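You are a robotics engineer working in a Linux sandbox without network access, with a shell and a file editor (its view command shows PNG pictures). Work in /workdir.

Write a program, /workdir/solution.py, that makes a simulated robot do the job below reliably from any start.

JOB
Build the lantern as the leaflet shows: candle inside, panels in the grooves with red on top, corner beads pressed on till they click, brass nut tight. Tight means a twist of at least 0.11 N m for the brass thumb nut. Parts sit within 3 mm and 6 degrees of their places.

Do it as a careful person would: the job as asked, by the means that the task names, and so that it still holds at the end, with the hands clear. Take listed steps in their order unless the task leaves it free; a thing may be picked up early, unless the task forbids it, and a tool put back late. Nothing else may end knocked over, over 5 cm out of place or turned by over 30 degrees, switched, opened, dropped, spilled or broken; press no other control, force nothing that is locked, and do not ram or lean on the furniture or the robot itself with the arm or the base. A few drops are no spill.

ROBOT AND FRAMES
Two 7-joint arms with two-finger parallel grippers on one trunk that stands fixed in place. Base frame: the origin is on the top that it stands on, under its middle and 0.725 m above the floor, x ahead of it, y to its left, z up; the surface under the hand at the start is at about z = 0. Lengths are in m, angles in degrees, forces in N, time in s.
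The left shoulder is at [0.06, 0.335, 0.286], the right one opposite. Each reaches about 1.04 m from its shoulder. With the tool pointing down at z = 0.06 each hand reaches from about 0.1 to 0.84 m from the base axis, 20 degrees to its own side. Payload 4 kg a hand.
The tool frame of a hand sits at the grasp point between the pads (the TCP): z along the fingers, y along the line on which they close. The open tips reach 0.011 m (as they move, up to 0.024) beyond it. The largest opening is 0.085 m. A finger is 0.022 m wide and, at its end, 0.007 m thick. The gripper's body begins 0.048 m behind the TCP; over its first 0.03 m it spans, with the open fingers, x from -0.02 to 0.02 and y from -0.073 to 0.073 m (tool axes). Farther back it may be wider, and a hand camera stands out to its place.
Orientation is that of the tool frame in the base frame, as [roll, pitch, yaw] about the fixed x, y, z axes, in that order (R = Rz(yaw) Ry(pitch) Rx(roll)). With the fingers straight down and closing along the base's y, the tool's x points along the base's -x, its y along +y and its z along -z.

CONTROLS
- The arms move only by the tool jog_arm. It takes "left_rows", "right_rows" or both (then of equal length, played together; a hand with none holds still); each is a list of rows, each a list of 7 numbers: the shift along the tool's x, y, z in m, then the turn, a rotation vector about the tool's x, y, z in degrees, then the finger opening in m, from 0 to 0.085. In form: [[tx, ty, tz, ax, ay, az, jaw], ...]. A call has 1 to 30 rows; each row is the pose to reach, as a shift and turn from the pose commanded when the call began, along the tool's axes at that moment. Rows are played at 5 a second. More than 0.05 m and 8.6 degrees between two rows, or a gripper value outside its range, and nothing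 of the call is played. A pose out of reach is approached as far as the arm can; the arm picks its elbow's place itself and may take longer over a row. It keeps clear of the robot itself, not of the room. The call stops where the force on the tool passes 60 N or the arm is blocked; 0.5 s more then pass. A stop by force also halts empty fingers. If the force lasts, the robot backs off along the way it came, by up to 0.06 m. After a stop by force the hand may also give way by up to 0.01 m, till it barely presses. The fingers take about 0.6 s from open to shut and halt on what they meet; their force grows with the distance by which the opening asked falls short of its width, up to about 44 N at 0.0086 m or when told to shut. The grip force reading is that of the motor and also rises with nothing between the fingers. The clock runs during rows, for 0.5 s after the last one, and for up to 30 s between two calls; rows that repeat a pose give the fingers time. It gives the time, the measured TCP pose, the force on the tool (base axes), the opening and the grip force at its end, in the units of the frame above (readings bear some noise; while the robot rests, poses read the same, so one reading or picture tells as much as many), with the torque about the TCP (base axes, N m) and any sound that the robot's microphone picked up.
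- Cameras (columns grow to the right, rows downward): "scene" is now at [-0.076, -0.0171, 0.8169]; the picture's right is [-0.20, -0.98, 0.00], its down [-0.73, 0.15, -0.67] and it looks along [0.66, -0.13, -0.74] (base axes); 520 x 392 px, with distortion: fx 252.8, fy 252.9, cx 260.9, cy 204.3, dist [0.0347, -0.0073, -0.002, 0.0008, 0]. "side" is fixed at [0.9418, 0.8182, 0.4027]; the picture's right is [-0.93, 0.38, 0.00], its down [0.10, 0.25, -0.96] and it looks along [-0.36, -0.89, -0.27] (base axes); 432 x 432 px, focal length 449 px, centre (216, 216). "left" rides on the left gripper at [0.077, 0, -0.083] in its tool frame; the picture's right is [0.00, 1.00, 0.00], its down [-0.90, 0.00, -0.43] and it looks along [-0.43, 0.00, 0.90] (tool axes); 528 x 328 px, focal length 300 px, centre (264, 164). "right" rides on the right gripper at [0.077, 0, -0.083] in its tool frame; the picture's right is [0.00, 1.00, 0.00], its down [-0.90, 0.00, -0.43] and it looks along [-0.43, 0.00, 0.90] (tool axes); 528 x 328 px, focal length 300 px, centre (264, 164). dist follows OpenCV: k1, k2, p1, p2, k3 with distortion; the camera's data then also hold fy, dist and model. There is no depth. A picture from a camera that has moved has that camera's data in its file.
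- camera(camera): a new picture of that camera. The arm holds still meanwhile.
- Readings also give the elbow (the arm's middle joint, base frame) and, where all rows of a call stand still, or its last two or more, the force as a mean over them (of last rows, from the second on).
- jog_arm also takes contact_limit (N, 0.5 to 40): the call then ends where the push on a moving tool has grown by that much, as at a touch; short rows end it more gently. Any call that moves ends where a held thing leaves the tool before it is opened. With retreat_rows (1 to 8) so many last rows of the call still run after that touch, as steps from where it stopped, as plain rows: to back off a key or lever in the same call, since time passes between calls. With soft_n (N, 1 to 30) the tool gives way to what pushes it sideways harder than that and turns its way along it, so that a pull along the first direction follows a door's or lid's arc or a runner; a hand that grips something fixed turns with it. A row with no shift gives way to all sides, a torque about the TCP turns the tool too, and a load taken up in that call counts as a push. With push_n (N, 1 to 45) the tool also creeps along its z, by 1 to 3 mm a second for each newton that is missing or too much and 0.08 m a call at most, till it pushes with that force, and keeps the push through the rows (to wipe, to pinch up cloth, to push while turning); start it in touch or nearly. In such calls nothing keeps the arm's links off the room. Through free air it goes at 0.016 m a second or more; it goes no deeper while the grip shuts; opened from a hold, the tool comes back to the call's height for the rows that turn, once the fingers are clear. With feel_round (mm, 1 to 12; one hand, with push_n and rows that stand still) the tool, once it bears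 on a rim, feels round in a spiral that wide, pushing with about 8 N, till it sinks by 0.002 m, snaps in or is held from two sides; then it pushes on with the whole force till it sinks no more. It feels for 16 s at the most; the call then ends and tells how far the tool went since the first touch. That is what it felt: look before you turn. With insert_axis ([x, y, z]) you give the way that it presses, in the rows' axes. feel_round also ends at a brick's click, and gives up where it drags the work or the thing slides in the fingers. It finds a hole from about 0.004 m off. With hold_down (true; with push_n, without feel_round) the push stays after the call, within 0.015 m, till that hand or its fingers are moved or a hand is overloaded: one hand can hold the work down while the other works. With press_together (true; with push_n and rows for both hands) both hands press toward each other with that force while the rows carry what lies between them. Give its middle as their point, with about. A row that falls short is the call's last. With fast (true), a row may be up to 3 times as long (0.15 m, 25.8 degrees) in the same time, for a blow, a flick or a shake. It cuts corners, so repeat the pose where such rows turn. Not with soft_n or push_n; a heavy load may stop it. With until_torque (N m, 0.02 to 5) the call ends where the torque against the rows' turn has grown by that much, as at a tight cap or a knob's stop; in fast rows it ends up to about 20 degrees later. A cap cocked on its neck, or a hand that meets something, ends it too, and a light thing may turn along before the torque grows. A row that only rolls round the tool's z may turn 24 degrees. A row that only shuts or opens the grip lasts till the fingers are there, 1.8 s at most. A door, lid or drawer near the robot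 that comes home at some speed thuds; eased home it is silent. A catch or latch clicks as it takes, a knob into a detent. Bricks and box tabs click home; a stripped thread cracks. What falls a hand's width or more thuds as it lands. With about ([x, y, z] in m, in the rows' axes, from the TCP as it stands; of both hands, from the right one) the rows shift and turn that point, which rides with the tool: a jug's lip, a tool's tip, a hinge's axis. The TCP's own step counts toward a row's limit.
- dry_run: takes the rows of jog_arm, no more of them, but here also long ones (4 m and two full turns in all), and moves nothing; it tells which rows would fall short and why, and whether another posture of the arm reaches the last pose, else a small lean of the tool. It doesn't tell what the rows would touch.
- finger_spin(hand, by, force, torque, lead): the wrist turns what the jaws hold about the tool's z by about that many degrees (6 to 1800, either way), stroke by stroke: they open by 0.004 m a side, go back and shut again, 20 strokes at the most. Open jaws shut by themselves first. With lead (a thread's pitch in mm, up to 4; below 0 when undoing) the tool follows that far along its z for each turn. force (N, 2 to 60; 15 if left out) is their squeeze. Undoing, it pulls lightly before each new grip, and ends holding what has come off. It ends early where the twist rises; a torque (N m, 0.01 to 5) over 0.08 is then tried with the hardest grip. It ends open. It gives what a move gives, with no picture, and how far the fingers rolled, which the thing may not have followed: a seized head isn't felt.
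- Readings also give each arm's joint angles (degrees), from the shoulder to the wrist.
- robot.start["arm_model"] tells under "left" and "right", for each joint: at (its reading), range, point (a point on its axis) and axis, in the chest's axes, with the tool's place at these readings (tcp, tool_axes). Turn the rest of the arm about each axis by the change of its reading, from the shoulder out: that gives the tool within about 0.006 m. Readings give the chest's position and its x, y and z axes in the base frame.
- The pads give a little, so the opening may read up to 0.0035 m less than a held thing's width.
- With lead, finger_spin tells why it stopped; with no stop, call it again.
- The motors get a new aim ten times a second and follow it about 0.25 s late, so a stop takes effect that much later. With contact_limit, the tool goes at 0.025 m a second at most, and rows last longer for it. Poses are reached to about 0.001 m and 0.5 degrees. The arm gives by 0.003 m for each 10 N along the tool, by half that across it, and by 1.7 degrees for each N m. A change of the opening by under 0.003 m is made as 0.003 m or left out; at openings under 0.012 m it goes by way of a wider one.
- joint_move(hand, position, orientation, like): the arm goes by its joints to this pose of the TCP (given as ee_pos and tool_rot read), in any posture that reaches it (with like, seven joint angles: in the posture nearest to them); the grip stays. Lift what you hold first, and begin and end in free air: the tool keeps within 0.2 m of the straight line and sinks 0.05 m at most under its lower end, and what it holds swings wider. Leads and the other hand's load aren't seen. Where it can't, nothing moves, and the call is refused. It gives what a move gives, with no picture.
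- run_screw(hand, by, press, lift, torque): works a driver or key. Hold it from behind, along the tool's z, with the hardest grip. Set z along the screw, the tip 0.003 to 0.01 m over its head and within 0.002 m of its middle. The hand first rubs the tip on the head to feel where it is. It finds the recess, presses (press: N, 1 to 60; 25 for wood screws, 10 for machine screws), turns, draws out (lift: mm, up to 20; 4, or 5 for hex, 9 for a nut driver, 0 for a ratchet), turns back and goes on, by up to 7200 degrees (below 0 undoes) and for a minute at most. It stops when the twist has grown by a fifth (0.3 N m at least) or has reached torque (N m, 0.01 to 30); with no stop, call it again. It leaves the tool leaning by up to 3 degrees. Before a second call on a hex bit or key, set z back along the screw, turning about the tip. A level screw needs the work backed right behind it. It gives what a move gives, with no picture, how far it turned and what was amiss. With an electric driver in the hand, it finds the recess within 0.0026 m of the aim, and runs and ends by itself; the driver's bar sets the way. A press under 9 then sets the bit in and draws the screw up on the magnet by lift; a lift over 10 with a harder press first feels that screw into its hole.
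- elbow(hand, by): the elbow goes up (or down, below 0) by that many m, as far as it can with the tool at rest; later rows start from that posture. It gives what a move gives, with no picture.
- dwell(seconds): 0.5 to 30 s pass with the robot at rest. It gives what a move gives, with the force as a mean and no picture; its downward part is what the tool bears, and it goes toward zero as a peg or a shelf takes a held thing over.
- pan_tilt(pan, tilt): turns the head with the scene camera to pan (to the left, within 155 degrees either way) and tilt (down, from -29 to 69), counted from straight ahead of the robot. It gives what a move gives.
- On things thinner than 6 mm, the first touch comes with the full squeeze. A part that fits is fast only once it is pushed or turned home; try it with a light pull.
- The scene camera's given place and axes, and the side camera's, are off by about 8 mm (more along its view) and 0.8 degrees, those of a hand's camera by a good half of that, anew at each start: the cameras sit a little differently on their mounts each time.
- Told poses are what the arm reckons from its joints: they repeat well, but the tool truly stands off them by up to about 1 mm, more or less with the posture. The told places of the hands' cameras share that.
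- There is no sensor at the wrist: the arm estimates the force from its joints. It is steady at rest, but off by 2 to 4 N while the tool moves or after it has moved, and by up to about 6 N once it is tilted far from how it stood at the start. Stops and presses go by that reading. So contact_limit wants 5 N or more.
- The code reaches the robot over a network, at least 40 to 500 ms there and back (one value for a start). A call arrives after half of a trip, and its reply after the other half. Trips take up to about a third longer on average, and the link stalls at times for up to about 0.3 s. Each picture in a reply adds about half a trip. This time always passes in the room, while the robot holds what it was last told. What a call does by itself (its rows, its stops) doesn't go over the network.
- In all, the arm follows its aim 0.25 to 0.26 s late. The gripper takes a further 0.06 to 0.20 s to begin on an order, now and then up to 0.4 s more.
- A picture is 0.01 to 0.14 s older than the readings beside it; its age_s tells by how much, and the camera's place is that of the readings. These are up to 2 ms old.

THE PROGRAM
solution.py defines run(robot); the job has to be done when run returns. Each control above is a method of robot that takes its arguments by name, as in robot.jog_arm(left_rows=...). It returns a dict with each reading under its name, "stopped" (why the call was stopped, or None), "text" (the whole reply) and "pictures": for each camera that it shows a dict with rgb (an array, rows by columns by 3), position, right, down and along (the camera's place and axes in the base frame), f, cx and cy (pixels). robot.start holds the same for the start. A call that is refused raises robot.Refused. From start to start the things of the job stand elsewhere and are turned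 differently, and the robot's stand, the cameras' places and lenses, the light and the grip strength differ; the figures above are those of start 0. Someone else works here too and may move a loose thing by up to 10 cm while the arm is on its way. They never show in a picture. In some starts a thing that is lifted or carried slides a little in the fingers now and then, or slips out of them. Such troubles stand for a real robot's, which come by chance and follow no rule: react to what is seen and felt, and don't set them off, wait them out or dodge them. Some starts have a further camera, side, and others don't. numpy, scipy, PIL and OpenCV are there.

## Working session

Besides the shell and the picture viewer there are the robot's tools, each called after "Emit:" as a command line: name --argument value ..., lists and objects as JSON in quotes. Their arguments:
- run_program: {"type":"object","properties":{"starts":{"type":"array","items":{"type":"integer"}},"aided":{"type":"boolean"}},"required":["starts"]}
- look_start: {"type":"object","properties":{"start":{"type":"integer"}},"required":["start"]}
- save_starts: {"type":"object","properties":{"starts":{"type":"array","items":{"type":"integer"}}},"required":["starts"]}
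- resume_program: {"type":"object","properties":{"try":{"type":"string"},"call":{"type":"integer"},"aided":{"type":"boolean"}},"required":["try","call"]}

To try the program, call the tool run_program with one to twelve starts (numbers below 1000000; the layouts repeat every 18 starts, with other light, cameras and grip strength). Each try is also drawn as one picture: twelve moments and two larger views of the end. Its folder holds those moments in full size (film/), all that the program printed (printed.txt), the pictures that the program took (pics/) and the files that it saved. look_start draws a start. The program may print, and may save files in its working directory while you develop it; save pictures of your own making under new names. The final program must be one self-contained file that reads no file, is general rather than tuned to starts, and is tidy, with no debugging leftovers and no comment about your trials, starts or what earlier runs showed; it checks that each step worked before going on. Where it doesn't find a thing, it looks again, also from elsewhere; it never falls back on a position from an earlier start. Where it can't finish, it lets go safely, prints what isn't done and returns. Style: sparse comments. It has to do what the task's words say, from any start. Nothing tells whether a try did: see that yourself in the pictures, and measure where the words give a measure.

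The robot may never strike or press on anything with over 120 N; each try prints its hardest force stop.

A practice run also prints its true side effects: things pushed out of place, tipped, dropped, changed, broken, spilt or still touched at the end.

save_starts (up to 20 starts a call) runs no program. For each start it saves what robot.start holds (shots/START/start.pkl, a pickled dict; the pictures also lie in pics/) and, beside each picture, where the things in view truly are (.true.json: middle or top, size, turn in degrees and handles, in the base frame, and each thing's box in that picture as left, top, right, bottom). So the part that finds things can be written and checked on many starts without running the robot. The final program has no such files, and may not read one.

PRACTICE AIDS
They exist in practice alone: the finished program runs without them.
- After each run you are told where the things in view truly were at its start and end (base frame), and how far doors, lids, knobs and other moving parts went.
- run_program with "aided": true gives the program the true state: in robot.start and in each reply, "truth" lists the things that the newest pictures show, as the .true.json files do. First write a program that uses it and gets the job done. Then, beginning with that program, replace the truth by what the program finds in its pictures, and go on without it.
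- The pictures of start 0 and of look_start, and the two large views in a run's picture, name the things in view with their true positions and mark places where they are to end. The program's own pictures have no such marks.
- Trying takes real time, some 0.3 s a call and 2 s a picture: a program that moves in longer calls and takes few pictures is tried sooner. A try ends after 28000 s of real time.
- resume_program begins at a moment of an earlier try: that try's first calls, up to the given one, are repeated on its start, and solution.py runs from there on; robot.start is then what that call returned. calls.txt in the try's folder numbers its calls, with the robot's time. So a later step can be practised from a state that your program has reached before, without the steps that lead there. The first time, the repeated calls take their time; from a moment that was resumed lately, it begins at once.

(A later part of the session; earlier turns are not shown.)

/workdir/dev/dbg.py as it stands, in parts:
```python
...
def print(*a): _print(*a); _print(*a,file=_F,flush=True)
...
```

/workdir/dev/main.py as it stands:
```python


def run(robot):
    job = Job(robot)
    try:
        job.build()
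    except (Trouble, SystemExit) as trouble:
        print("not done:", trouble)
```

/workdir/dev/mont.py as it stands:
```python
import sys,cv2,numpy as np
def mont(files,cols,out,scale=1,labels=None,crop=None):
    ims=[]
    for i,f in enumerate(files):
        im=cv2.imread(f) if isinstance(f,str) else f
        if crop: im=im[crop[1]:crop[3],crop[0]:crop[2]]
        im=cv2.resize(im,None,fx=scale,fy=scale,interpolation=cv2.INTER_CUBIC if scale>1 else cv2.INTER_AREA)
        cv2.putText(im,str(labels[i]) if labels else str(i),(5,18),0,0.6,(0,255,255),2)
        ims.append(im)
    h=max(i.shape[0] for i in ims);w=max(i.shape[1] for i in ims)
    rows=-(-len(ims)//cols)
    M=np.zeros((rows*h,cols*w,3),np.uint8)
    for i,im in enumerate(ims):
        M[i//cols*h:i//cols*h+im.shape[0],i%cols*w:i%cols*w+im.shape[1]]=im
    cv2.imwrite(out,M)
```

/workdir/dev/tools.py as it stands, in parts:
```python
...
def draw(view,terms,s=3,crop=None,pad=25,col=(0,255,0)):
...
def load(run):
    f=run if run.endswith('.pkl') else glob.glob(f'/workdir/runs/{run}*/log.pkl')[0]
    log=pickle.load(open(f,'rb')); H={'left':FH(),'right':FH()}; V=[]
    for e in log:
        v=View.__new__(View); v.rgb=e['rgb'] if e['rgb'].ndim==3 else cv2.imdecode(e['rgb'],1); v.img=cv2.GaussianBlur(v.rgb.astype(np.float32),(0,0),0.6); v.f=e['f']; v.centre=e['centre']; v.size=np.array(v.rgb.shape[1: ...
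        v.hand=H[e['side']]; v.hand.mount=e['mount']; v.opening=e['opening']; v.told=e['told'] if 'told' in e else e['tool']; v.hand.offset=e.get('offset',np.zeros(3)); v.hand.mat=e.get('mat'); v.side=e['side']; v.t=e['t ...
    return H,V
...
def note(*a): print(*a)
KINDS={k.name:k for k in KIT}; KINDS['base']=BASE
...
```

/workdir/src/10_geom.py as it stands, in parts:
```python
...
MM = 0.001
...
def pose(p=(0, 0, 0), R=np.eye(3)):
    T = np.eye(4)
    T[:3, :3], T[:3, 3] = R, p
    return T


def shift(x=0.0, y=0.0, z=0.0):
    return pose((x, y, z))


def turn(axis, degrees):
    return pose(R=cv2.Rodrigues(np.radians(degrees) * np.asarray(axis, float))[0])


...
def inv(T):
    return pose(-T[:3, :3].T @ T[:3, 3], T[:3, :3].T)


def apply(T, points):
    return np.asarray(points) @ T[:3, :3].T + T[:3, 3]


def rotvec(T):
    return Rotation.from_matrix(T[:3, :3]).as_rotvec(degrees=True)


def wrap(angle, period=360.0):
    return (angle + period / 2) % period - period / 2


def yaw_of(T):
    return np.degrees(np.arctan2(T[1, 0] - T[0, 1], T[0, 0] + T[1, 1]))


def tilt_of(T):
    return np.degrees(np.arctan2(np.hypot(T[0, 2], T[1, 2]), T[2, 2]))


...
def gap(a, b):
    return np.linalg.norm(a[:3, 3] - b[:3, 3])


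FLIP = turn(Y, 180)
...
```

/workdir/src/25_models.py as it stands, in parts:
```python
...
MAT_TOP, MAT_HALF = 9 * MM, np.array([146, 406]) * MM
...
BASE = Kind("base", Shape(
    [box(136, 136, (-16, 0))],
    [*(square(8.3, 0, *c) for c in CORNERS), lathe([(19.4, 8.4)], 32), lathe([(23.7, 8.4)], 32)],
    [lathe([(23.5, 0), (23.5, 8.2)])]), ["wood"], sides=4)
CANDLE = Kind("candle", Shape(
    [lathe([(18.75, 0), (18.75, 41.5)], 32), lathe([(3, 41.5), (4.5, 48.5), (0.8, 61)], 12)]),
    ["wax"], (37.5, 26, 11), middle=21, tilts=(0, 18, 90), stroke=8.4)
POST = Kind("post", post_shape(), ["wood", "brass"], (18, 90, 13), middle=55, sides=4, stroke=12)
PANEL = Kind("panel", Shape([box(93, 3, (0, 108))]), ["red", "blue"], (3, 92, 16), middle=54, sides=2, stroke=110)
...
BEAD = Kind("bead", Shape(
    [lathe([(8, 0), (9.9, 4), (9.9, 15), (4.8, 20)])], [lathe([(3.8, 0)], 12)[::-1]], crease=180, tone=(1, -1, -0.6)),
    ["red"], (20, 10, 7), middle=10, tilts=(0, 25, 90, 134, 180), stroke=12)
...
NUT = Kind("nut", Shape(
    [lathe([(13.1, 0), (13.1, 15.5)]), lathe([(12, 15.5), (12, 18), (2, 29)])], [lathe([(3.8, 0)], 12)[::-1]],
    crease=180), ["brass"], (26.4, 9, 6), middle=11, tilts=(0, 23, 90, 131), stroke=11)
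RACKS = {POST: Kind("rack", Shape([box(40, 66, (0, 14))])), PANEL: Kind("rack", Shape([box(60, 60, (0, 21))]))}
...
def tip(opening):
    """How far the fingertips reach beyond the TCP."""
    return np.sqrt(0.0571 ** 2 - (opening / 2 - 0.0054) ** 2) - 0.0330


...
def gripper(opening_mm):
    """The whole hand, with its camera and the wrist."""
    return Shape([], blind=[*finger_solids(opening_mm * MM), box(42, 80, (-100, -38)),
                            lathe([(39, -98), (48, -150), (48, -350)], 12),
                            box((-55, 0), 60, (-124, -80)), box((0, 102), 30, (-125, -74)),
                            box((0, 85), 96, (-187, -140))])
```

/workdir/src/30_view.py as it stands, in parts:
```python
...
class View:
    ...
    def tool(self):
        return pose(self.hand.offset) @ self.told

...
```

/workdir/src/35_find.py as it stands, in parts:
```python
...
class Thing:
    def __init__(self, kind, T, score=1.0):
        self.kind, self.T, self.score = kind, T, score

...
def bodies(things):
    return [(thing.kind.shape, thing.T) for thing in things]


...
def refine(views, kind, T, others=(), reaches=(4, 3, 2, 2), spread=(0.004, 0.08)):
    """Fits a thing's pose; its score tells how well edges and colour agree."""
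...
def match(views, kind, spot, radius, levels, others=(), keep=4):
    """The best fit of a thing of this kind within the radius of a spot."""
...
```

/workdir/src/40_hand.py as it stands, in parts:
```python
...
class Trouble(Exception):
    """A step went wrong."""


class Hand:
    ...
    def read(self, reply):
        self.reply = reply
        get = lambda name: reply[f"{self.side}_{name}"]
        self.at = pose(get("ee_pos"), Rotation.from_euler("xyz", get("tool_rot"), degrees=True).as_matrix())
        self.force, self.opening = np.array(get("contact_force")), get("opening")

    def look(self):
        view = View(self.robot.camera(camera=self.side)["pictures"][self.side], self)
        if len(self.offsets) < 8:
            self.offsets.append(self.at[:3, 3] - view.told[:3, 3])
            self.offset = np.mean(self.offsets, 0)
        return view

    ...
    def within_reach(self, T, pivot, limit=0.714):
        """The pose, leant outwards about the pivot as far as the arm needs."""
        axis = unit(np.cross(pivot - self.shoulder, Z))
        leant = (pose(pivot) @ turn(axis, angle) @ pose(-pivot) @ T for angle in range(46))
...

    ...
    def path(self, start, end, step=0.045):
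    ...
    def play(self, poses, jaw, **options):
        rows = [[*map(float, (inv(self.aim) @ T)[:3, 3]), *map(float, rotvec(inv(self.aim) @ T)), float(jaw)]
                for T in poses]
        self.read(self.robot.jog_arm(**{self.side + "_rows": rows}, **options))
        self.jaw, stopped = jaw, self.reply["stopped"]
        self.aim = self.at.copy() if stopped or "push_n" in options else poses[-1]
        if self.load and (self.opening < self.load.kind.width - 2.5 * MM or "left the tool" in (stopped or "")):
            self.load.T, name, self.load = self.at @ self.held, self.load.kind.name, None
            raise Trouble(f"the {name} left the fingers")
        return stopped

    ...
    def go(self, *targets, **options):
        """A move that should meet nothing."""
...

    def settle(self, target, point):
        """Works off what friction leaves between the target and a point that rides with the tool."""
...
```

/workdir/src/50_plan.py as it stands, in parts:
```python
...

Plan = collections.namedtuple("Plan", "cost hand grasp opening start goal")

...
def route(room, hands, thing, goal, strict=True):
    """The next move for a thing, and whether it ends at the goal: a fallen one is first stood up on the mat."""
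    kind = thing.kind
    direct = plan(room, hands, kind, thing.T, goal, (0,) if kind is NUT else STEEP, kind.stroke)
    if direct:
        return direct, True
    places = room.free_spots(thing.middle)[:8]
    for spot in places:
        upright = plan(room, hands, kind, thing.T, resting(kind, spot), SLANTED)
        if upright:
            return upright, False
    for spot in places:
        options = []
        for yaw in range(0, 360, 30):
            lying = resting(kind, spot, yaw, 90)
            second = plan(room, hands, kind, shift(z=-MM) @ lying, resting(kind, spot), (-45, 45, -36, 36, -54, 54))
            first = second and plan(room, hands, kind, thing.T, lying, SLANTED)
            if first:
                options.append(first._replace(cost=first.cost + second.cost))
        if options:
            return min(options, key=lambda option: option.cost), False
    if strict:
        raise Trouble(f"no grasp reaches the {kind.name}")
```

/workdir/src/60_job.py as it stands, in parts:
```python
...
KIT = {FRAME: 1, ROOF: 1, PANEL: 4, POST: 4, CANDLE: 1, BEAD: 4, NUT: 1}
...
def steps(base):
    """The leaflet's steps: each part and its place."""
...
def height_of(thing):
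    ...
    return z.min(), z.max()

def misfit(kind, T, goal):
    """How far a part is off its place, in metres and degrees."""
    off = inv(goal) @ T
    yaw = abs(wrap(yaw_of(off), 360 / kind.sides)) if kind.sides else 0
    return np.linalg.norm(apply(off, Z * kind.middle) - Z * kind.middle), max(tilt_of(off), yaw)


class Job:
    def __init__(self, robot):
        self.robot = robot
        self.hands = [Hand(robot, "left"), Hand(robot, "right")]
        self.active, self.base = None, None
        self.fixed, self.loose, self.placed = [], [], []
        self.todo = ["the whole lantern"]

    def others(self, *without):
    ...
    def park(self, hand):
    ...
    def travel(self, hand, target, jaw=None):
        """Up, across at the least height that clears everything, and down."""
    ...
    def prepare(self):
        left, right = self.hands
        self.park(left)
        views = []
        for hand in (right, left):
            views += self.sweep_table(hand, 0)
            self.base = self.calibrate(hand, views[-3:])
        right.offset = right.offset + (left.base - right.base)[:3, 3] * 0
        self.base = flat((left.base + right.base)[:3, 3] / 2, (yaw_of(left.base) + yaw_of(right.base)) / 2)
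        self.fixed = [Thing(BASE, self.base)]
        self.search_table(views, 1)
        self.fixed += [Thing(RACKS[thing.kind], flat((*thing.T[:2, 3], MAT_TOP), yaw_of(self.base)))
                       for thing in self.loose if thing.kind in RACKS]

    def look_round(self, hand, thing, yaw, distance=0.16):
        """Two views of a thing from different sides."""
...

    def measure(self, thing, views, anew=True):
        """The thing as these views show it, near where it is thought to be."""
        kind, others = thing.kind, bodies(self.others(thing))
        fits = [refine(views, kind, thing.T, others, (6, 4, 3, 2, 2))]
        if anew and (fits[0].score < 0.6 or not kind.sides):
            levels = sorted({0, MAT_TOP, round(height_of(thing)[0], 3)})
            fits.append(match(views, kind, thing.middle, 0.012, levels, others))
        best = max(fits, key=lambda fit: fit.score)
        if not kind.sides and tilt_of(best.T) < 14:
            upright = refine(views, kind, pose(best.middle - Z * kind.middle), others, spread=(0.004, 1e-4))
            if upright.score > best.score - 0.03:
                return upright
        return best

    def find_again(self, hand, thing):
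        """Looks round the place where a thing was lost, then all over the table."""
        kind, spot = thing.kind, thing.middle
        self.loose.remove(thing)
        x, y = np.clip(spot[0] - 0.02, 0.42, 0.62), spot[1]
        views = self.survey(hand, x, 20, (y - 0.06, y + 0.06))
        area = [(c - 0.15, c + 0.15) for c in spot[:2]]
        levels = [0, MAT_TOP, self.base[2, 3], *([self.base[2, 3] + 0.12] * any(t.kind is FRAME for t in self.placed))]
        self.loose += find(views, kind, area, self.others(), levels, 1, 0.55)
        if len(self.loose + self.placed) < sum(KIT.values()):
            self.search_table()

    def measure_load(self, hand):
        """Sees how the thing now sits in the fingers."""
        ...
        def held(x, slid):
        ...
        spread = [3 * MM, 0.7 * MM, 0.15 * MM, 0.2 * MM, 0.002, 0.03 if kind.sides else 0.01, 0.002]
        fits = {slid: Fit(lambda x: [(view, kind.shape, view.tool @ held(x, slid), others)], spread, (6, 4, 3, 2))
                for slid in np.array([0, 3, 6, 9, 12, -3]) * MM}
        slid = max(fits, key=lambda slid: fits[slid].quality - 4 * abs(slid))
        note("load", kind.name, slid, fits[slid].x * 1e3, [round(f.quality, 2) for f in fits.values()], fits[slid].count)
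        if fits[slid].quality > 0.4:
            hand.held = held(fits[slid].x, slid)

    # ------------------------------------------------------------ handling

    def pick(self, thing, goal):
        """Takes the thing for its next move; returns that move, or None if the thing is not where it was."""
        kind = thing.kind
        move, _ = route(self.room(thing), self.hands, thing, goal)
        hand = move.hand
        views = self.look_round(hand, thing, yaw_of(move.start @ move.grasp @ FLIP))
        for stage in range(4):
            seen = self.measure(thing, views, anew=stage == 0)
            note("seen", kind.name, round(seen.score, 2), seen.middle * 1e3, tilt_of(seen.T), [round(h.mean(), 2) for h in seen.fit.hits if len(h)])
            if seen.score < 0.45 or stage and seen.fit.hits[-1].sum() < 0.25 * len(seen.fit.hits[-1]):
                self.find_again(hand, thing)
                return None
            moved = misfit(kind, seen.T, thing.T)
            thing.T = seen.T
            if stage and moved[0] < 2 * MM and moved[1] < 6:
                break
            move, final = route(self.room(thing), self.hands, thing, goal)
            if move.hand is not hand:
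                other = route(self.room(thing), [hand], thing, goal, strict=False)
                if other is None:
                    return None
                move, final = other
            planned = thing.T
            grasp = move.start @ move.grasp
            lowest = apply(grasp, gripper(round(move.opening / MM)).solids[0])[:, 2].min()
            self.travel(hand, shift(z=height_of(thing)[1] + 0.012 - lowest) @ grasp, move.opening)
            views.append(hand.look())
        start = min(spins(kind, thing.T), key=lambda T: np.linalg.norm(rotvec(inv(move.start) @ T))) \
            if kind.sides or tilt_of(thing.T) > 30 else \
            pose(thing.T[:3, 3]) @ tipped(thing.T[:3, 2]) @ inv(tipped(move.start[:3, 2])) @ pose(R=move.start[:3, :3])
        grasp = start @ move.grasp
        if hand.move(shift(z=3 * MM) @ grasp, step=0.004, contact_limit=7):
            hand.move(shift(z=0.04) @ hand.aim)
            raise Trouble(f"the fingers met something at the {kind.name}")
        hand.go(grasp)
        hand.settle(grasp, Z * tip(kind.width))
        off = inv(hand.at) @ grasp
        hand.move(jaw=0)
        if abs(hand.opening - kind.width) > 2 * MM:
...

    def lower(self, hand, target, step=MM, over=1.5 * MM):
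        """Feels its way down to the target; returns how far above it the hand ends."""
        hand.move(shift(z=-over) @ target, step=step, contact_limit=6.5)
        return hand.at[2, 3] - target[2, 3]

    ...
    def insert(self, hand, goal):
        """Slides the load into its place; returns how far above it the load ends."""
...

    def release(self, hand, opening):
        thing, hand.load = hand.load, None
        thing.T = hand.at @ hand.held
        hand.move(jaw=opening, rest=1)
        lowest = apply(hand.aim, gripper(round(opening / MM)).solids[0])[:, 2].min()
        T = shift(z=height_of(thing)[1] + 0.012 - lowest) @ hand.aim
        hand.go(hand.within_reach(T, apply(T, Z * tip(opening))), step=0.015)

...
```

Emit:
run_program --starts '[36]'

```text
start 36: the program ran to its end; ended at 645 s after 345 calls; force stops 0; side effects: lantern bead3 is still touched; picture: runs/011_start36/film.png
truly, at the start (base frame, m): battery candle middle [0.683, 0.057, 0.04], turned -102.0 degrees; grooved post middle [0.635, 0.155, 0.083], turned 90.0 degrees; grooved post middle [0.635, 0.215, 0.083], turned 90.0 degrees; grooved post middle [0.635, 0.275, 0.083], turned 90.0 degrees; grooved post middle [0.635, 0.335, 0.083], turned 90.0 degrees; red and blue panel middle [0.495, 0.164, 0.063], turned 180.0 degrees; red and blue panel middle [0.495, 0.22, 0.063], turned 180.0 degrees; red and blue panel middle [0.495, 0.276, 0.063], turned 180.0 degrees; red and blue panel middle [0.495, 0.332, 0.063], turned 180.0 degrees; top frame middle [0.49, -0.22, 0.04], turned 90.0 degrees; lantern roof middle [0.509, -0.409, 0.029], turned -48.0 degrees; red corner bead middle [0.61, -0.153, 0.019], turned 95.0 degrees; red corner bead middle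 [0.595, -0.215, 0.019], turned 176.0 degrees; red corner bead middle [0.71, -0.317, 0.01], turned 100.0 degrees; red corner bead middle [0.665, -0.106, 0.019], turned 15.0 degrees; brass thumb nut middle [0.602, -0.434, 0.024], turned 44.0 degrees
truly, at the end (base frame, m): battery candle middle [0.551, -0.035, 0.056], turned -114.0 degrees; grooved post middle [0.602, 0.015, 0.106], turned -177.0 degrees; grooved post middle [0.602, -0.092, 0.085], turned 180.0 degrees; grooved post middle [0.498, -0.09, 0.085], turned 180.0 degrees; grooved post middle [0.498, 0.017, 0.085], turned 90.0 degrees; red and blue panel middle [0.55, -0.091, 0.079], turned 179.0 degrees; red and blue panel middle [0.602, -0.04, 0.082], turned 90.0 degrees; red and blue panel middle [0.498, -0.035, 0.079], turned 90.0 degrees; red and blue panel middle [0.549, 0.015, 0.079], turned 179.0 degrees; top frame middle [0.55, -0.036, 0.187], turned 90.0 degrees; lantern roof middle [0.509, -0.409, 0.029], turned -48.0 degrees; red corner bead middle [0.61, -0.153, 0.019], turned 94.0 degrees; red corner bead middle [0.595, -0.215, 0.019], turned 176.0 degrees; red corner bead middle [0.71, -0.317, 0.01], turned 100.0 degrees; red corner bead middle [0.602, 0.015, 0.177], turned -51.0 degrees; brass thumb nut middle [0.602, -0.434, 0.024], turned 44.0 degrees
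the right arm did not get there (out of reach); trying again
the bead does not go into its place; trying again
not done: stuck
```

```bash
cd /workdir; grep -v '^  \.' runs/011_start36/trace.txt | grep -v ' move ' | cut -c1-200
```

```text
#23 v9 cal right 0.901 7 [550. -35.  25.] -0.116 [-1.5  2.5  3.4 -2.5 -2.5  9.2] [ 0.5 -0.5  1.1] [0.5 0.4 0.2 1.6 2.1 4.9 0.1 0.1 0.2 5.1]
#44 v19 cal left 0.894 7 [550.  -35.4  23.9] 0.119 [ 1.5 -1.2 -4.5 -7.1 -0.7 -4. ] [-0.5  0.2 -0.7] [0.6 0.5 0.2 1.7 2.3 5.2 0.1 0.1 0.2 5.5]
#48 v21 seen candle 0.71 [683.1  56.8  29.5] 0.0 [0.72, 0.76]
#50 v22 seen candle 0.72 [683.   56.8  29.4] 0.0 [0.71, 0.76, 0.77]
#56 v23 load candle 0.003 [-3.  -0.1 -0.  -0.  -0.   1.1  0. ] [0.6, 0.63, 0.35, 0.42, 0.34, 0.61] 98
#58 v23 left candle 0.415
#64 v25 placed candle 0.65 [ 1.  -0.3  0.1] 1.008 0.0
#68 v27 seen post 0.8 [635.4 154.3  78.2] 0.108 [0.77, 0.86]
#70 v28 seen post 0.8 [635.3 154.3  78.3] 0.089 [0.77, 0.85, 0.85]
#76 v29 load post 0.0 [-0.2 -0.1  0.  -0.  -0.1 -0.2 -0. ] [0.6, 0.44, 0.42, 0.33, 0.38, 0.5] 97
#78 v29 left post 1.039
#84 v31 placed post 0.76 [0.  0.2 0.6] 0.607 0.189
#88 v33 seen post 0.79 [635.2 214.5  78.1] 0.073 [0.8, 0.81]
#90 v34 seen post 0.78 [635.3 214.5  78.1] 0.043 [0.8, 0.81, 0.77]
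#97 v35 load post 0.0 [ 0.7  0.   0.   0.   0.2  4.3 -0. ] [0.59, 0.6, 0.42, 0.37, 0.37, 0.6] 96
#99 v35 left post 0.879
#105 v37 placed post 0.7 [-0.1  0.3  0.4] 0.436 0.159
#109 v39 seen post 0.8 [635.7 274.3  78.2] 0.215 [0.82, 0.81]
#111 v40 seen post 0.8 [635.6 274.3  78.4] 0.185 [0.83, 0.79, 0.81]
#117 v41 load post 0.009 [ 0.4 -0.2  0.   0.  -0.2 -7.3  0. ] [0.5, 0.52, 0.52, 0.68, 0.68, 0.52] 99
#119 v41 left post 0.827
#125 v43 placed post 0.73 [-0.3  0.3  0.5] 0.644 0.436
#129 v45 seen post 0.77 [635.  335.   77.8] 0.116 [0.8, 0.77]
#131 v46 seen post 0.79 [635.  335.   77.7] 0.087 [0.81, 0.77, 0.85]
#139 v47 load post 0.0 [-0.1 -0.1  0.  -0.  -0.1  4.1  0. ] [0.72, 0.53, 0.53, 0.5, 0.5, 0.55] 96
#143 v47 left post 0.518
#149 v49 placed post 0.77 [0.  0.1 0.5] 0.52 0.373
#154 v51 seen panel 0.71 [494.9 163.2  67. ] 2.582 [0.85, 0.61]
#156 v52 seen panel 0.6 [494.9 163.2  67.1] 2.637 [0.85, 0.61, 0.19]
#164 v56 seen panel 0.91 [494.8 163.4  62.8] 1.525 [0.98, 0.88]
#166 v57 seen panel 0.92 [494.8 163.4  62.8] 1.533 [0.98, 0.88, 0.96]
#172 v58 load panel 0.0 [-0.6  0.1  0.1 -0.  -0.  -1.3  0.4] [0.9, 0.89, 0.85, 0.73, 0.65, 0.9] 64
#176 v58 left panel 1.496
#182 v60 placed panel 0.96 [0.1 0.2 0.6] 0.616 0.172
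#187 v62 seen panel 0.85 [495.1 219.4  63.1] 1.463 [0.93, 0.8]
#189 v63 seen panel 0.86 [495.1 219.3  63. ] 1.465 [0.92, 0.81, 0.89]
#195 v64 load panel 0.0 [-1.   0.1 -0.1 -0.  -0.3 -0.2 -0.7] [0.9, 0.86, 0.79, 0.64, 0.55, 0.87] 54
#199 v64 left panel 2.078
#205 v66 placed panel 0.87 [-1.8 -0.2 -0.2] 1.119 0.746
#209 v68 seen panel 0.9 [495.2 275.3  63. ] 1.51 [0.95, 0.88]
#211 v69 seen panel 0.91 [495.2 275.4  63. ] 1.533 [0.95, 0.88, 0.94]
#220 v70 load panel 0.0 [-0.8  0.1 -0.1 -0.  -0.6  3.9 -0.8] [0.89, 0.89, 0.88, 0.7, 0.66, 0.86] 63
#226 v70 left panel 1.287
#232 v72 placed panel 0.88 [ 1.6 -0.4  0.4] 1.366 0.407
#236 v74 seen panel 0.9 [495.2 331.4  62.9] 1.538 [0.93, 0.9]
#238 v75 seen panel 0.89 [495.2 331.4  62.8] 1.537 [0.91, 0.9, 0.88]
#247 v76 load panel 0.0 [-1.2  0.  -0.1 -0.   0.7 12.3 -0.5] [0.8, 0.77, 0.76, 0.73, 0.69, 0.78] 63
#252 v76 left panel 0.726
#258 v78 placed panel 0.89 [-0.  -2.6  0.4] 1.178 1.562
#263 v80 seen top frame 0.78 [ 490.3 -220.1   19.4] 0.132 [0.79, 0.79]
#265 v81 seen top frame 0.78 [ 490.2 -220.1   19.4] 0.122 [0.8, 0.79, 0.76]
#273 v82 load top frame 0.0 [ 0.2  0.3  0.1  0.  -2.3 -2.3  0.6] [0.82, 0.82, 0.38, 0.4, 0.4, 0.82] 463
#276 v82 left top frame 1.229
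#282 v84 placed top frame 0.87 [0.2 0.6 0.6] 0.877 0.301
#286 v86 seen bead 0.83 [ 665.  -106.    19.2] 0.0 [0.92, 0.92]
#288 v87 seen bead 0.86 [ 665.1 -106.1   19. ] 0.0 [0.91, 0.92, 0.95]
#295 v88 load bead 0.0 [-0.2 -0.1  0.  -0.  -0.  -0.3  0. ] [0.62, 0.62, 0.61, 0.01, 0.01, 0.6] 22
#298 v88 left bead 2.105
the right arm did not get there (out of reach); trying again
#308 v90 seen bead 0.85 [602.2  17.  155. ] 0.0 [0.92, 0.98]
#310 v91 seen bead 0.86 [602.2  16.9 155. ] 0.0 [0.91, 0.98, 0.9]
#316 v92 load bead 0.0 [ 0.  -0.1 -0.   0.   0.  -0.3 -0. ] [0.59, 0.59, 0.59, 0.01, 0.02, 0.58] 22
#321 v92 left bead 13.05
#323 v93 load bead 0.0 [-0.2 -0.1 -0.  -0.   0.  -0.3  0. ] [0.69, 0.69, 0.67, 0.05, 0.06, 0.66] 22
#325 v93 left bead 15.752
#327 v94 load bead 0.0 [ 0.  -0.  -0.   0.   0.  -0.3  0. ] [0.65, 0.65, 0.63, 0.02, 0.04, 0.62] 22
#330 v94 left bead 14.321
#332 v95 load bead 0.0 [-0.  -0.  -0.  -0.   0.  -0.2  0. ] [0.63, 0.6, 0.59, 0.03, 0.04, 0.6] 22
#335 v95 left bead 15.458
#337 v96 load bead 0.0 [ 0.1 -0.  -0.   0.   0.  -0.2  0. ] [0.65, 0.64, 0.61, 0.02, 0.04, 0.63] 22
#340 v96 left bead 13.881
#342 v97 load bead 0.0 [-0.  -0.  -0.   0.   0.  -0.2  0. ] [0.66, 0.64, 0.63, 0.04, 0.06, 0.64] 22
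#344 v97 left bead 15.697
the bead does not go into its place; trying again
not done: stuck
```

```bash
cd /workdir; awk '/^#288/,/^#308/' runs/011_start36/trace.txt | cut -c1-330; awk '/^#164/,/^#182/' runs/011_start36/trace.txt | cut -c1-200 | tail -n +6
```

```text
#288 v87 seen bead 0.86 [ 665.1 -106.1   19. ] 0.0 [0.91, 0.92, 0.95]
  .289 7 t557.9 r at [666.4,-104.9,40.2] [179.4,-0.3,100.9] F[0.8,-0.9,-1.4] o34.4 j[46,70,58] sw-44 ez0.45  {'contact_limit': 7}
  .290 1 t558.9 r at [666.9,-105.2,36.9] [179.4,-0.3,100.9] F[1.7,-1.4,-1.7] o34.4 j[46,70,58] sw-43 ez0.45  
  .291 1 t560.0 r at [664.8,-106.0,36.1] [179.3,-0.3,100.8] F[-0.1,-1.5,-2.1] o34.4 j[46,70,58] sw-43 ez0.45  
  .292 1 t561.4 r at [664.9,-105.8,36.3] [179.3,-0.3,100.9] F[0.3,-1.3,-2.2] o20.0 j[46,70,58] sw-43 ez0.45  
  .293 3 t562.8 r at [664.7,-106.4,65.2] [179.3,-0.3,100.8] F[1.1,-1.1,-2.4] o20.0 j[44,72,58] sw-43 ez0.46  
#293 v87 move bead right True 2.0
  .294 14 t566.5 r at [600.6,16.3,195.6] [-179.9,-0.9,30.1] F[0.5,-2.2,-1.1] o20.0 j[30,84,-16] sw-33 ez0.53  
#295 v88 load bead 0.0 [-0.2 -0.1  0.  -0.  -0.  -0.3  0. ] [0.62, 0.62, 0.61, 0.01, 0.01, 0.6] 22
  .296 1 t568.0 r at [600.8,16.2,187.2] [-180.0,-0.8,30.1] F[0.1,-2.0,0.1] o20.0 j[30,83,-17] sw-33 ez0.53  
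  .297 1 t569.0 r at [601.8,16.1,187.1] [-179.9,-0.8,30.1] F[0.3,-1.9,-0.3] o20.0 j[30,83,-16] sw-33 ez0.53  
  .298 17 t573.3 r at [601.9,17.1,173.5] [-180.0,-1.0,30.1] F[0.2,-0.4,4.0] o20.0 j[31,81,-17] sw-33 ez0.52  {'contact_limit': 6.5}
#298 v88 left bead 2.105
  .299 11 t576.3 r at [604.5,19.0,171.9] [-179.9,-2.0,30.1] F[-1.9,-1.0,25.5] o20.0 j[31,80,-17] sw-33 ez0.52 ['heard: snap'] {'push_n': 25}
  .300 2 t578.2 r at [604.5,18.7,171.2] [-179.9,-1.9,30.1] F[1.2,-0.5,-1.3] o33.7 j[30,80,-17] sw-32 ez0.52  
  .301 2 t579.4 r at [602.0,17.0,179.4] [-179.8,-0.9,30.1] F[1.6,-0.5,-1.1] o33.7 j[30,82,-16] sw-32 ez0.52  
the right arm did not get there (out of reach); trying again
  .302 2 t580.9 r at [602.3,16.8,179.5] [-179.8,-0.9,30.1] F[1.7,-0.4,-0.9] o47.7 j[30,82,-16] sw-32 ez0.52  
  .303 4 t582.7 r at [602.0,17.8,230.1] [-179.8,-0.9,30.1] F[0.9,-0.5,-2.6] o47.7 j[29,90,-14] sw-33 ez0.53  
  .304 15 t587.3 r at [498.8,-499.7,333.3] [-180.0,0.0,0.1] F[1.4,-1.3,-0.8] o85.1 j[14,85,10] sw-18 ez0.67  
  .305 13 t590.7 l at [591.1,25.5,218.9] [-179.5,0.4,-26.4] F[0.7,0.8,-2.6] o85.1 j[0,82,-3] sw0 ez0.58  
  .307 11 t594.3 l at [597.2,4.5,219.5] [-179.9,-0.3,63.4] F[0.5,0.6,-1.0] o85.1 j[-14,85,-87] sw-14 ez0.56  
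#308 v90 seen bead 0.85 [602.2  17.  155. ] 0.0 [0.92, 0.98]
  .169 1 t315.2 r at [494.7,162.3,109.1] [-178.4,-0.3,0.0] F[1.5,-0.6,-1.3] o3.0 j[28,73,-62] sw-29 ez0.50  
  .170 3 t316.6 r at [494.0,162.1,137.0] [-178.4,-0.3,0.0] F[0.8,-0.4,-2.4] o3.0 j[27,77,-61] sw-29 ez0.51  
#170 v57 move panel right True 0.0
  .171 12 t320.0 r at [548.9,-87.6,246.3] [-180.0,-0.6,0.1] F[-0.1,-0.1,-1.3] o3.0 j[23,78,-43] sw-26 ez0.61  
#172 v58 load panel 0.0 [-0.6  0.1  0.1 -0.  -0.  -1.3  0.4] [0.9, 0.89, 0.85, 0.73, 0.65, 0.9] 64
  .173 1 t321.6 r at [543.9,-87.6,240.2] [-179.8,-4.5,0.1] F[2.2,-0.6,-1.2] o3.0 j[25,72,-45] sw-24 ez0.63  
  .174 26 t327.6 r at [549.1,-87.1,224.4] [-180.0,-0.7,0.1] F[0.8,-0.1,-1.1] o3.0 j[24,75,-43] sw-26 ez0.61  {'contact_limit': 6.5}
  .175 24 t333.2 r at [549.2,-87.5,130.0] [-180.0,-0.7,0.1] F[0.7,-0.3,-0.8] o3.0 j[28,62,-47] sw-25 ez0.58  {'contact_limit': 8}
  .176 8 t335.6 r at [549.8,-87.1,125.2] [-180.0,-0.5,0.1] F[0.7,-1.2,2.9] o3.0 j[28,62,-47] sw-26 ez0.58  {'contact_limit': 6.5}
#176 v58 left panel 1.496
  .177 2 t337.2 r at [549.7,-86.7,122.7] [-180.0,-0.5,0.2] F[0.2,-1.5,-1.0] o16.6 j[28,62,-47] sw-26 ez0.58  
  .178 4 t339.0 r at [549.0,-86.8,170.8] [-180.0,-0.5,0.2] F[0.9,-0.8,-1.0] o16.6 j[25,68,-45] sw-25 ez0.60  
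  .179 6 t341.0 r at [544.4,-92.4,181.1] [179.7,-0.3,45.3] F[-0.2,-1.4,-1.7] o84.7 j[33,71,-5] sw-34 ez0.59  
  .181 11 t344.5 r at [544.1,-81.5,181.3] [-179.8,-0.1,-45.0] F[1.6,0.0,-1.1] o84.7 j[17,67,-85] sw-18 ez0.61  
#182 v60 placed panel 0.96 [0.1 0.2 0.6] 0.616 0.172
```

```bash
cd /workdir; python3 - <<'E'
import sys; sys.path.insert(0,'dev')
from tools import *
H,V=load('011'); ims=[];lab=[]
for i in (23,29,41,58,76,82,88,90):
    v=V[i]; e=v.e
    if e['held']: k=KINDS[e['held'][0]]; im=draw(v,[(k.shape,v.tool@e['held'][1])],2,crop=(150,60,380,328))
    else: im=draw(v,[],2,crop=(150,60,380,328))
    ims.append(im); lab.append(i)
mont(ims,4,'v/a.png',labels=lab,scale=0.9)
E
```

```text
(no output)
```

View /workdir/v/a.png

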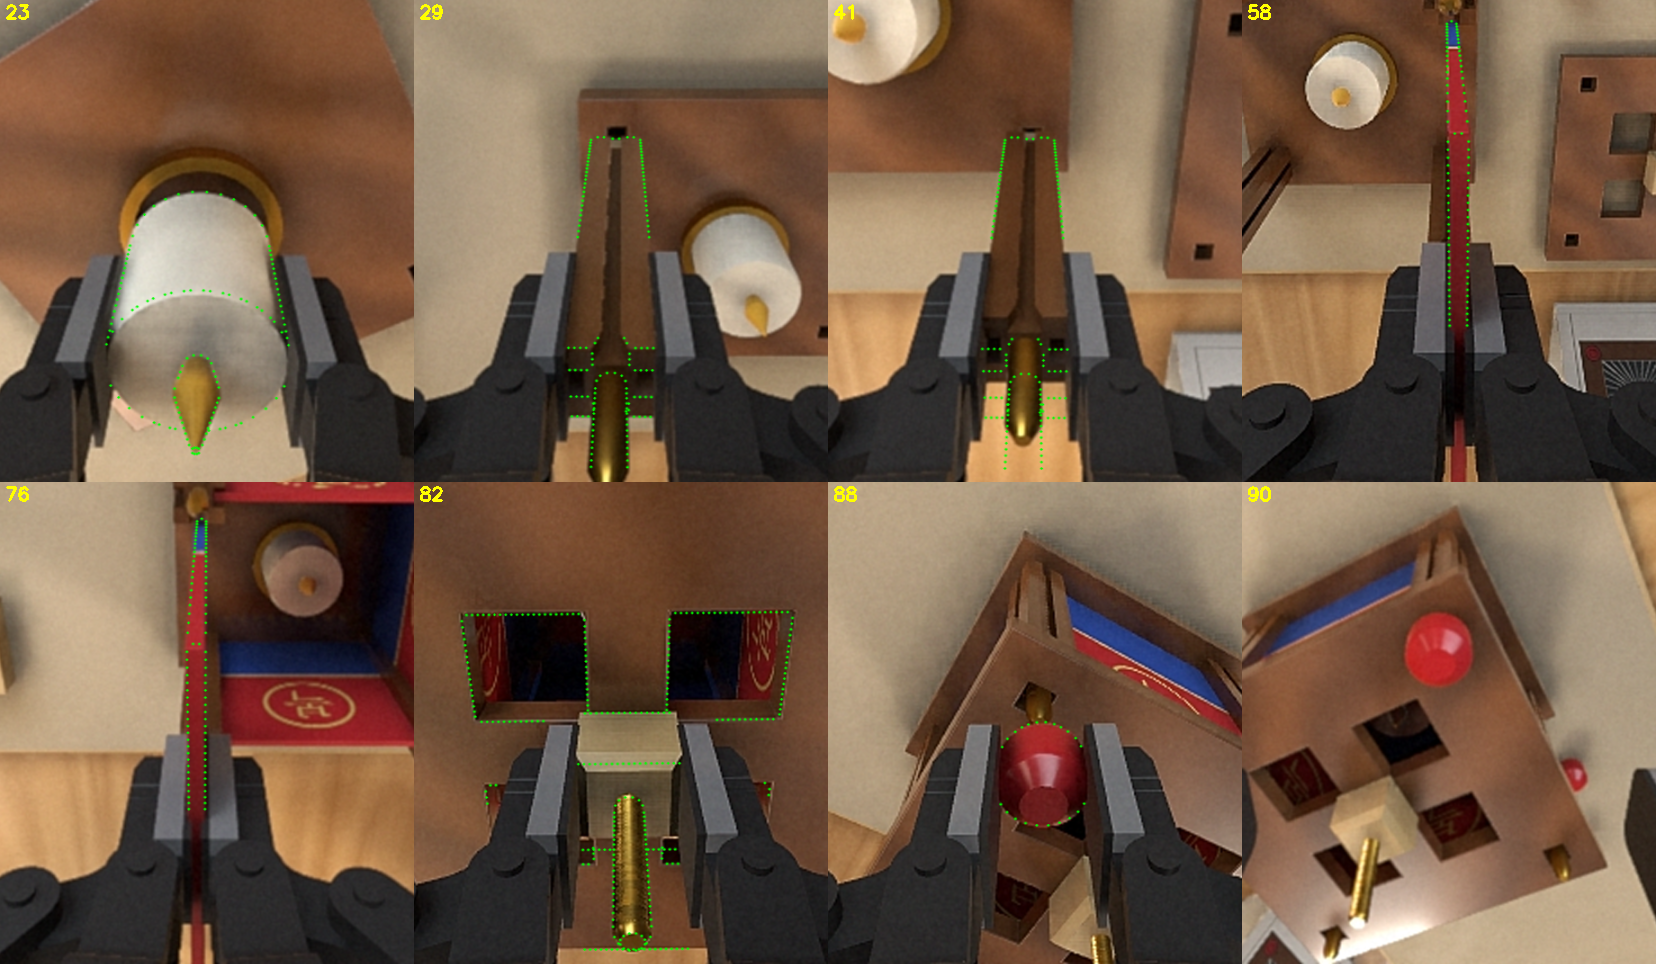

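```bash
cd /workdir; python3 - <<'E'
s=open('src/60_job.py').read()
old=s[s.index("    def measure(self, thing"):s.index("    def find_again")]
new='''    def measure(self, thing, views, anew):
        """The thing as these views show it, near where it is thought to be."""
        kind, others = thing.kind, bodies(self.others(thing))
        fits = [refine(views, kind, thing.T, others, (6, 4, 3, 2, 2))]
        if anew or fits[0].score < 0.55:
            level = height_of(thing)[0]
            levels = [0, MAT_TOP] + [level] * int(level > MAT_TOP + MM)
            fits.append(match(views, kind, thing.middle, 0.012, levels, others))
        best = max(fits, key=lambda fit: fit.score)
        if not kind.sides and tilt_of(best.T) < 14:
            upright = refine(views, kind, pose(best.middle - Z * kind.middle), others, spread=(0.004, 1e-4))
            if upright.score > best.score - 0.03:
                best = upright
        note("seen", kind.name, round(best.score, 2), best.middle * 1e3, tilt_of(best.T), [round(h.mean(), 2) for h in best.fit.hits if len(h)])
        return best

'''
s=s.replace(old,new)
old=s[s.index("    # ------------------------------------------------------------ handling"):s.index("    def lower(self")]
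new='''    # ------------------------------------------------------------ handling

    def clear_of(self, thing, T, opening):
        """The tool pose raised till the fingertips are over the thing."""
        lowest = apply(T, gripper(round(opening / MM)).solids[0])[:, 2].min()
        return shift(z=height_of(thing)[1] + 0.012 - lowest) @ T

    def grip(self, thing, move, views):
        """Closes the fingers on the thing after a last look; tells whether it was still there."""
        kind, hand = thing.kind, move.hand
        above = self.clear_of(thing, move.start @ move.grasp, move.opening)
        self.travel(hand, hand.within_reach(above, thing.middle), move.opening)
        seen = self.measure(thing, views + [hand.look()], anew=False)
        last = seen.fit.hits[-1]
        if last.sum() < 0.3 * len(last) - 2 or np.linalg.norm(seen.middle - thing.middle) > 2.5 * MM:
            return False
        if kind.sides:
            start = seen.T @ inv(thing.T) @ move.start
        else:
            start = pose(seen.middle - thing.middle) @ move.start
        grasp, thing.T = start @ move.grasp, seen.T
        if hand.move(shift(z=3 * MM) @ grasp, step=0.004, contact_limit=7):
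            raise Trouble(f"the fingers met something at the {kind.name}")
        hand.go(grasp)
        hand.settle(grasp, Z * tip(kind.width))
        off = inv(hand.at) @ grasp
        hand.move(jaw=0)
        if abs(hand.opening - kind.width) > 2 * MM:
            raise Trouble(f"the {kind.name} is not gripped right")
        hand.load, hand.held = thing, shift(off[0, 3], 0, off[2, 3]) @ turn(Y, rotvec(off)[1]) @ inv(move.grasp)
        return True

'''
s=s.replace(old,new)
old=s[s.index("    def release(self"):]
new='''    def press(self, hand, goal):
        """Presses a bead on by steps till it clicks, making up for the arm's sideways give."""
        target, clicked = goal @ inv(hand.held), False
        for _ in range(12):
            drift = (apply(hand.at, hand.held[:3, 3]) - goal[:3, 3]) * (1, 1, 0)
            hand.move(pose(-drift - 1.3 * MM * Z) @ hand.aim, step=MM)
            clicked = any(word in hand.reply["text"] for word in ("snap", "click"))
            if clicked or hand.force[2] > 34:
                break
        hand.move(shift(z=hand.at[2, 3] - target[2, 3]) @ target, step=0.003)
        return clicked

    def tighten(self, hand, goal):
        hand.load = None
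        for _ in range(4):
            hand.read(self.robot.finger_spin(hand=hand.side, by=720, force=15, torque=0.16, lead=1.0))
            hand.aim = hand.at.copy()
            hand.look()
        return True

    def release(self, hand, thing, opening):
        hand.load, thing.T = None, hand.at @ hand.held
        hand.move(jaw=opening, rest=1)
        T = self.clear_of(thing, hand.aim, opening)
        hand.go(hand.within_reach(T, apply(T, Z * tip(opening))), step=0.015)

    def carry(self, thing, move):
        """Takes the gripped thing to the move's end and lets go."""
        kind, hand = thing.kind, move.hand
        note("move", kind.name, hand.side, move.final, round(move.cost, 1))
        if move.final and on_its_way(thing, move.goal):
            self.lower(hand, move.goal @ inv(hand.held))
        else:
            hand.go(shift(z=0.028) @ hand.aim, step=0.01)
            if move.final:
                self.insert(hand, move.goal)
            else:
                self.travel(hand, shift(z=0.015) @ move.goal @ inv(hand.held))
                self.measure_load(hand)
                self.lower(hand, move.goal @ inv(hand.held), over=0.5 * MM)
        if move.final and kind in (BEAD, NUT):
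            thing.fast = (self.press if kind is BEAD else self.tighten)(hand, move.goal)
        self.release(hand, thing, move.opening)
        if move.final:
            thing.T = move.goal

    def put(self, kind, goal, thing=None):
        """Looks, moves the part on, and looks again, until it is seen in its place."""
        for _ in range(14):
            if thing not in self.loose:
                thing = min((t for t in self.loose if t.kind is kind), key=lambda t: gap(t.T, goal), default=None)
            if thing is None:
                raise Trouble(f"no {kind.name} was found")
            try:
                hand, yaw, there = self.active, yaw_of(self.active.aim @ FLIP), in_place(thing, goal)
                if not there:
                    move = route(self.room(thing), self.hands, thing, goal)
                    hand, yaw = move.hand, yaw_of(move.start @ move.grasp @ FLIP)
                views = self.look_round(hand, thing, yaw)
                seen = self.measure(thing, views, anew=not there)
                if seen.score < 0.45:
                    self.find_again(hand, thing)
                    continue
                thing.T = seen.T
                if in_place(thing, goal) and (thing.fast or kind not in (BEAD, NUT)):
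                    note("placed", kind.name, (seen.T - goal)[:3, 3] * 1e3, misfit(thing, goal)[0] * 1e3, misfit(thing, goal)[1])
                    self.loose.remove(thing)
                    self.placed.append(thing)
                    return
                if thing.fast:
                    raise Stuck(f"the {kind.name} is fast but not in its place")
                room = self.room(thing)
                move = route(room, [hand], thing, goal, strict=False) or route(room, self.hands, thing, goal)
                if move.hand is hand and self.grip(thing, move, views):
                    self.carry(thing, move)
            except Trouble as trouble:
                print(f"{trouble}; trying again")
                self.recover()
        raise Stuck(f"the {kind.name} could not be put in its place")

    def recover(self):
        hand = self.active
        if hand.load:
            raise Stuck("stuck")
        hand.move(jaw=min(hand.opening + 0.014, 0.085), rest=1)
        hand.move(shift(z=0.05) @ hand.aim, step=0.015)

    def build(self):
        self.prepare()
        self.todo = steps(self.base)
        self.work()

    def work(self):
        while self.todo:
            self.put(*self.todo[0])
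            self.todo.pop(0)
        self.park(self.active)
'''
s=s.replace(old,new)
old=s[s.index("def misfit("):s.index("class Job:")]
new='''def misfit(thing, goal):
    """How far a part is off its place where it is held, as a shift and an angle."""
    kind, off = thing.kind, inv(goal) @ thing.T
    yaw = abs(wrap(yaw_of(off), 360 / kind.sides)) if kind.sides else 0
    return apply(off, Z * kind.hold) - Z * kind.hold, max(tilt_of(off), yaw)


def in_place(thing, goal):
    off, angle = misfit(thing, goal)
    return np.linalg.norm(off) < 2.4 * MM and angle < 5


def on_its_way(thing, goal):
    """Whether a part is partly in its place already."""
    off, angle = misfit(thing, goal)
    return not thing.kind.sides and thing.kind is not CANDLE and np.hypot(*off[:2]) < 2.5 * MM \\
        and off[2] < thing.kind.stroke and angle < 15


'''
s=s.replace(old,new)
s=s.replace("        right.offset = right.offset + (left.base - right.base)[:3, 3] * 0\n","")
open('src/60_job.py','w').write(s)
s=open('src/50_plan.py').read()
s=s.replace('"cost hand grasp opening start goal")','"cost hand grasp opening start goal final", defaults=[False])')
s=s.replace("return direct, True","return direct._replace(final=True)").replace("return upright, False","return upright").replace("option.cost), False","option.cost)")
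s=s.replace('"""The next move for a thing, and whether it ends at the goal: a fallen one is first stood up on the mat."""','"""The next move for a thing: to the goal if it can, else to a better stance on the mat."""')
s=s.replace('raise Trouble(f"no grasp','raise Stuck(f"no grasp')
open('src/50_plan.py','w').write(s)
s=open('src/40_hand.py').read()
s=s.replace('''    """A step went wrong."""
''','''    """A step went wrong and may be tried again."""


class Stuck(Exception):
    """The job cannot go on."""
''')
s=s.replace(' or "push_n" in options','')
open('src/40_hand.py','w').write(s)
s=open('src/35_find.py').read()
s=s.replace("self.kind, self.T, self.score = kind, T, score","self.kind, self.T, self.score, self.fast = kind, T, score, False")
open('src/35_find.py','w').write(s)
s=open('dev/main.py').read().replace("(Trouble, SystemExit)","(Trouble, Stuck)")
open('dev/main.py','w').write(s)
E
cat > dev/resume.py <<'E'
"""resume.py RUN VIEW [SKIP] -> dev/rmain.py restoring the state logged with that view"""
from tools import *
H,V=load(sys.argv[1]); k=int(sys.argv[2]); e=V[k].e
last={v.side:v.e for v in V}
st=dict(hands={s:(last[s]['mount'].tolist(),last[s]['offset'].tolist(),last[s]['mat'].tolist()) for s in last},base=e['base'].tolist(),things=[(n,T.tolist(),g) for n,T,g in e['things']],active=e['side'])
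open('/workdir/dev/rmain.py','w').write(f'''
ST={st!r}
def run(robot):
    job=Job(robot); K={{k.name:k for k in [*KIT,BASE]}}; job.base=np.array(ST['base'])
    for h in job.hands:
        h.mount,h.offset,h.mat=map(np.array,ST['hands'][h.side]); h.offsets=[0]*8; h.jaw=min(h.opening,.085)
        if h.side==ST['active']: job.active=h
    for n,T,g in ST['things']:
        T=np.array(T); getattr(job,g).append(Thing(K.get(n) or RACKS[POST if T[0,3]>job.base[0,3] else PANEL],T))
    job.todo=steps(job.base)[len(job.placed):]
    {sys.argv[3] if len(sys.argv)>3 else 'pass'}
    try: job.work()
    except (Trouble,Stuck) as t: print('not done:',t)
''')
print('view',k,'is call',e['call'],'-> resume at call',e['call']-1)
E
cd dev; python3 resume.py 011 85 "job.todo=job.todo[:1]+job.todo[4:]"; cd ..; dev/build.sh dev/rmain.py; sed -n '280,286p' runs/011_start36/calls.txt | cut -c1-100
```

```text
view 85 is call 284 -> resume at call 283
280 538.8 s camera
281 541.9 s jog_arm
282 542.2 s camera
283 545.3 s jog_arm
284 545.6 s camera
285 549.4 s jog_arm
286 549.6 s camera
```

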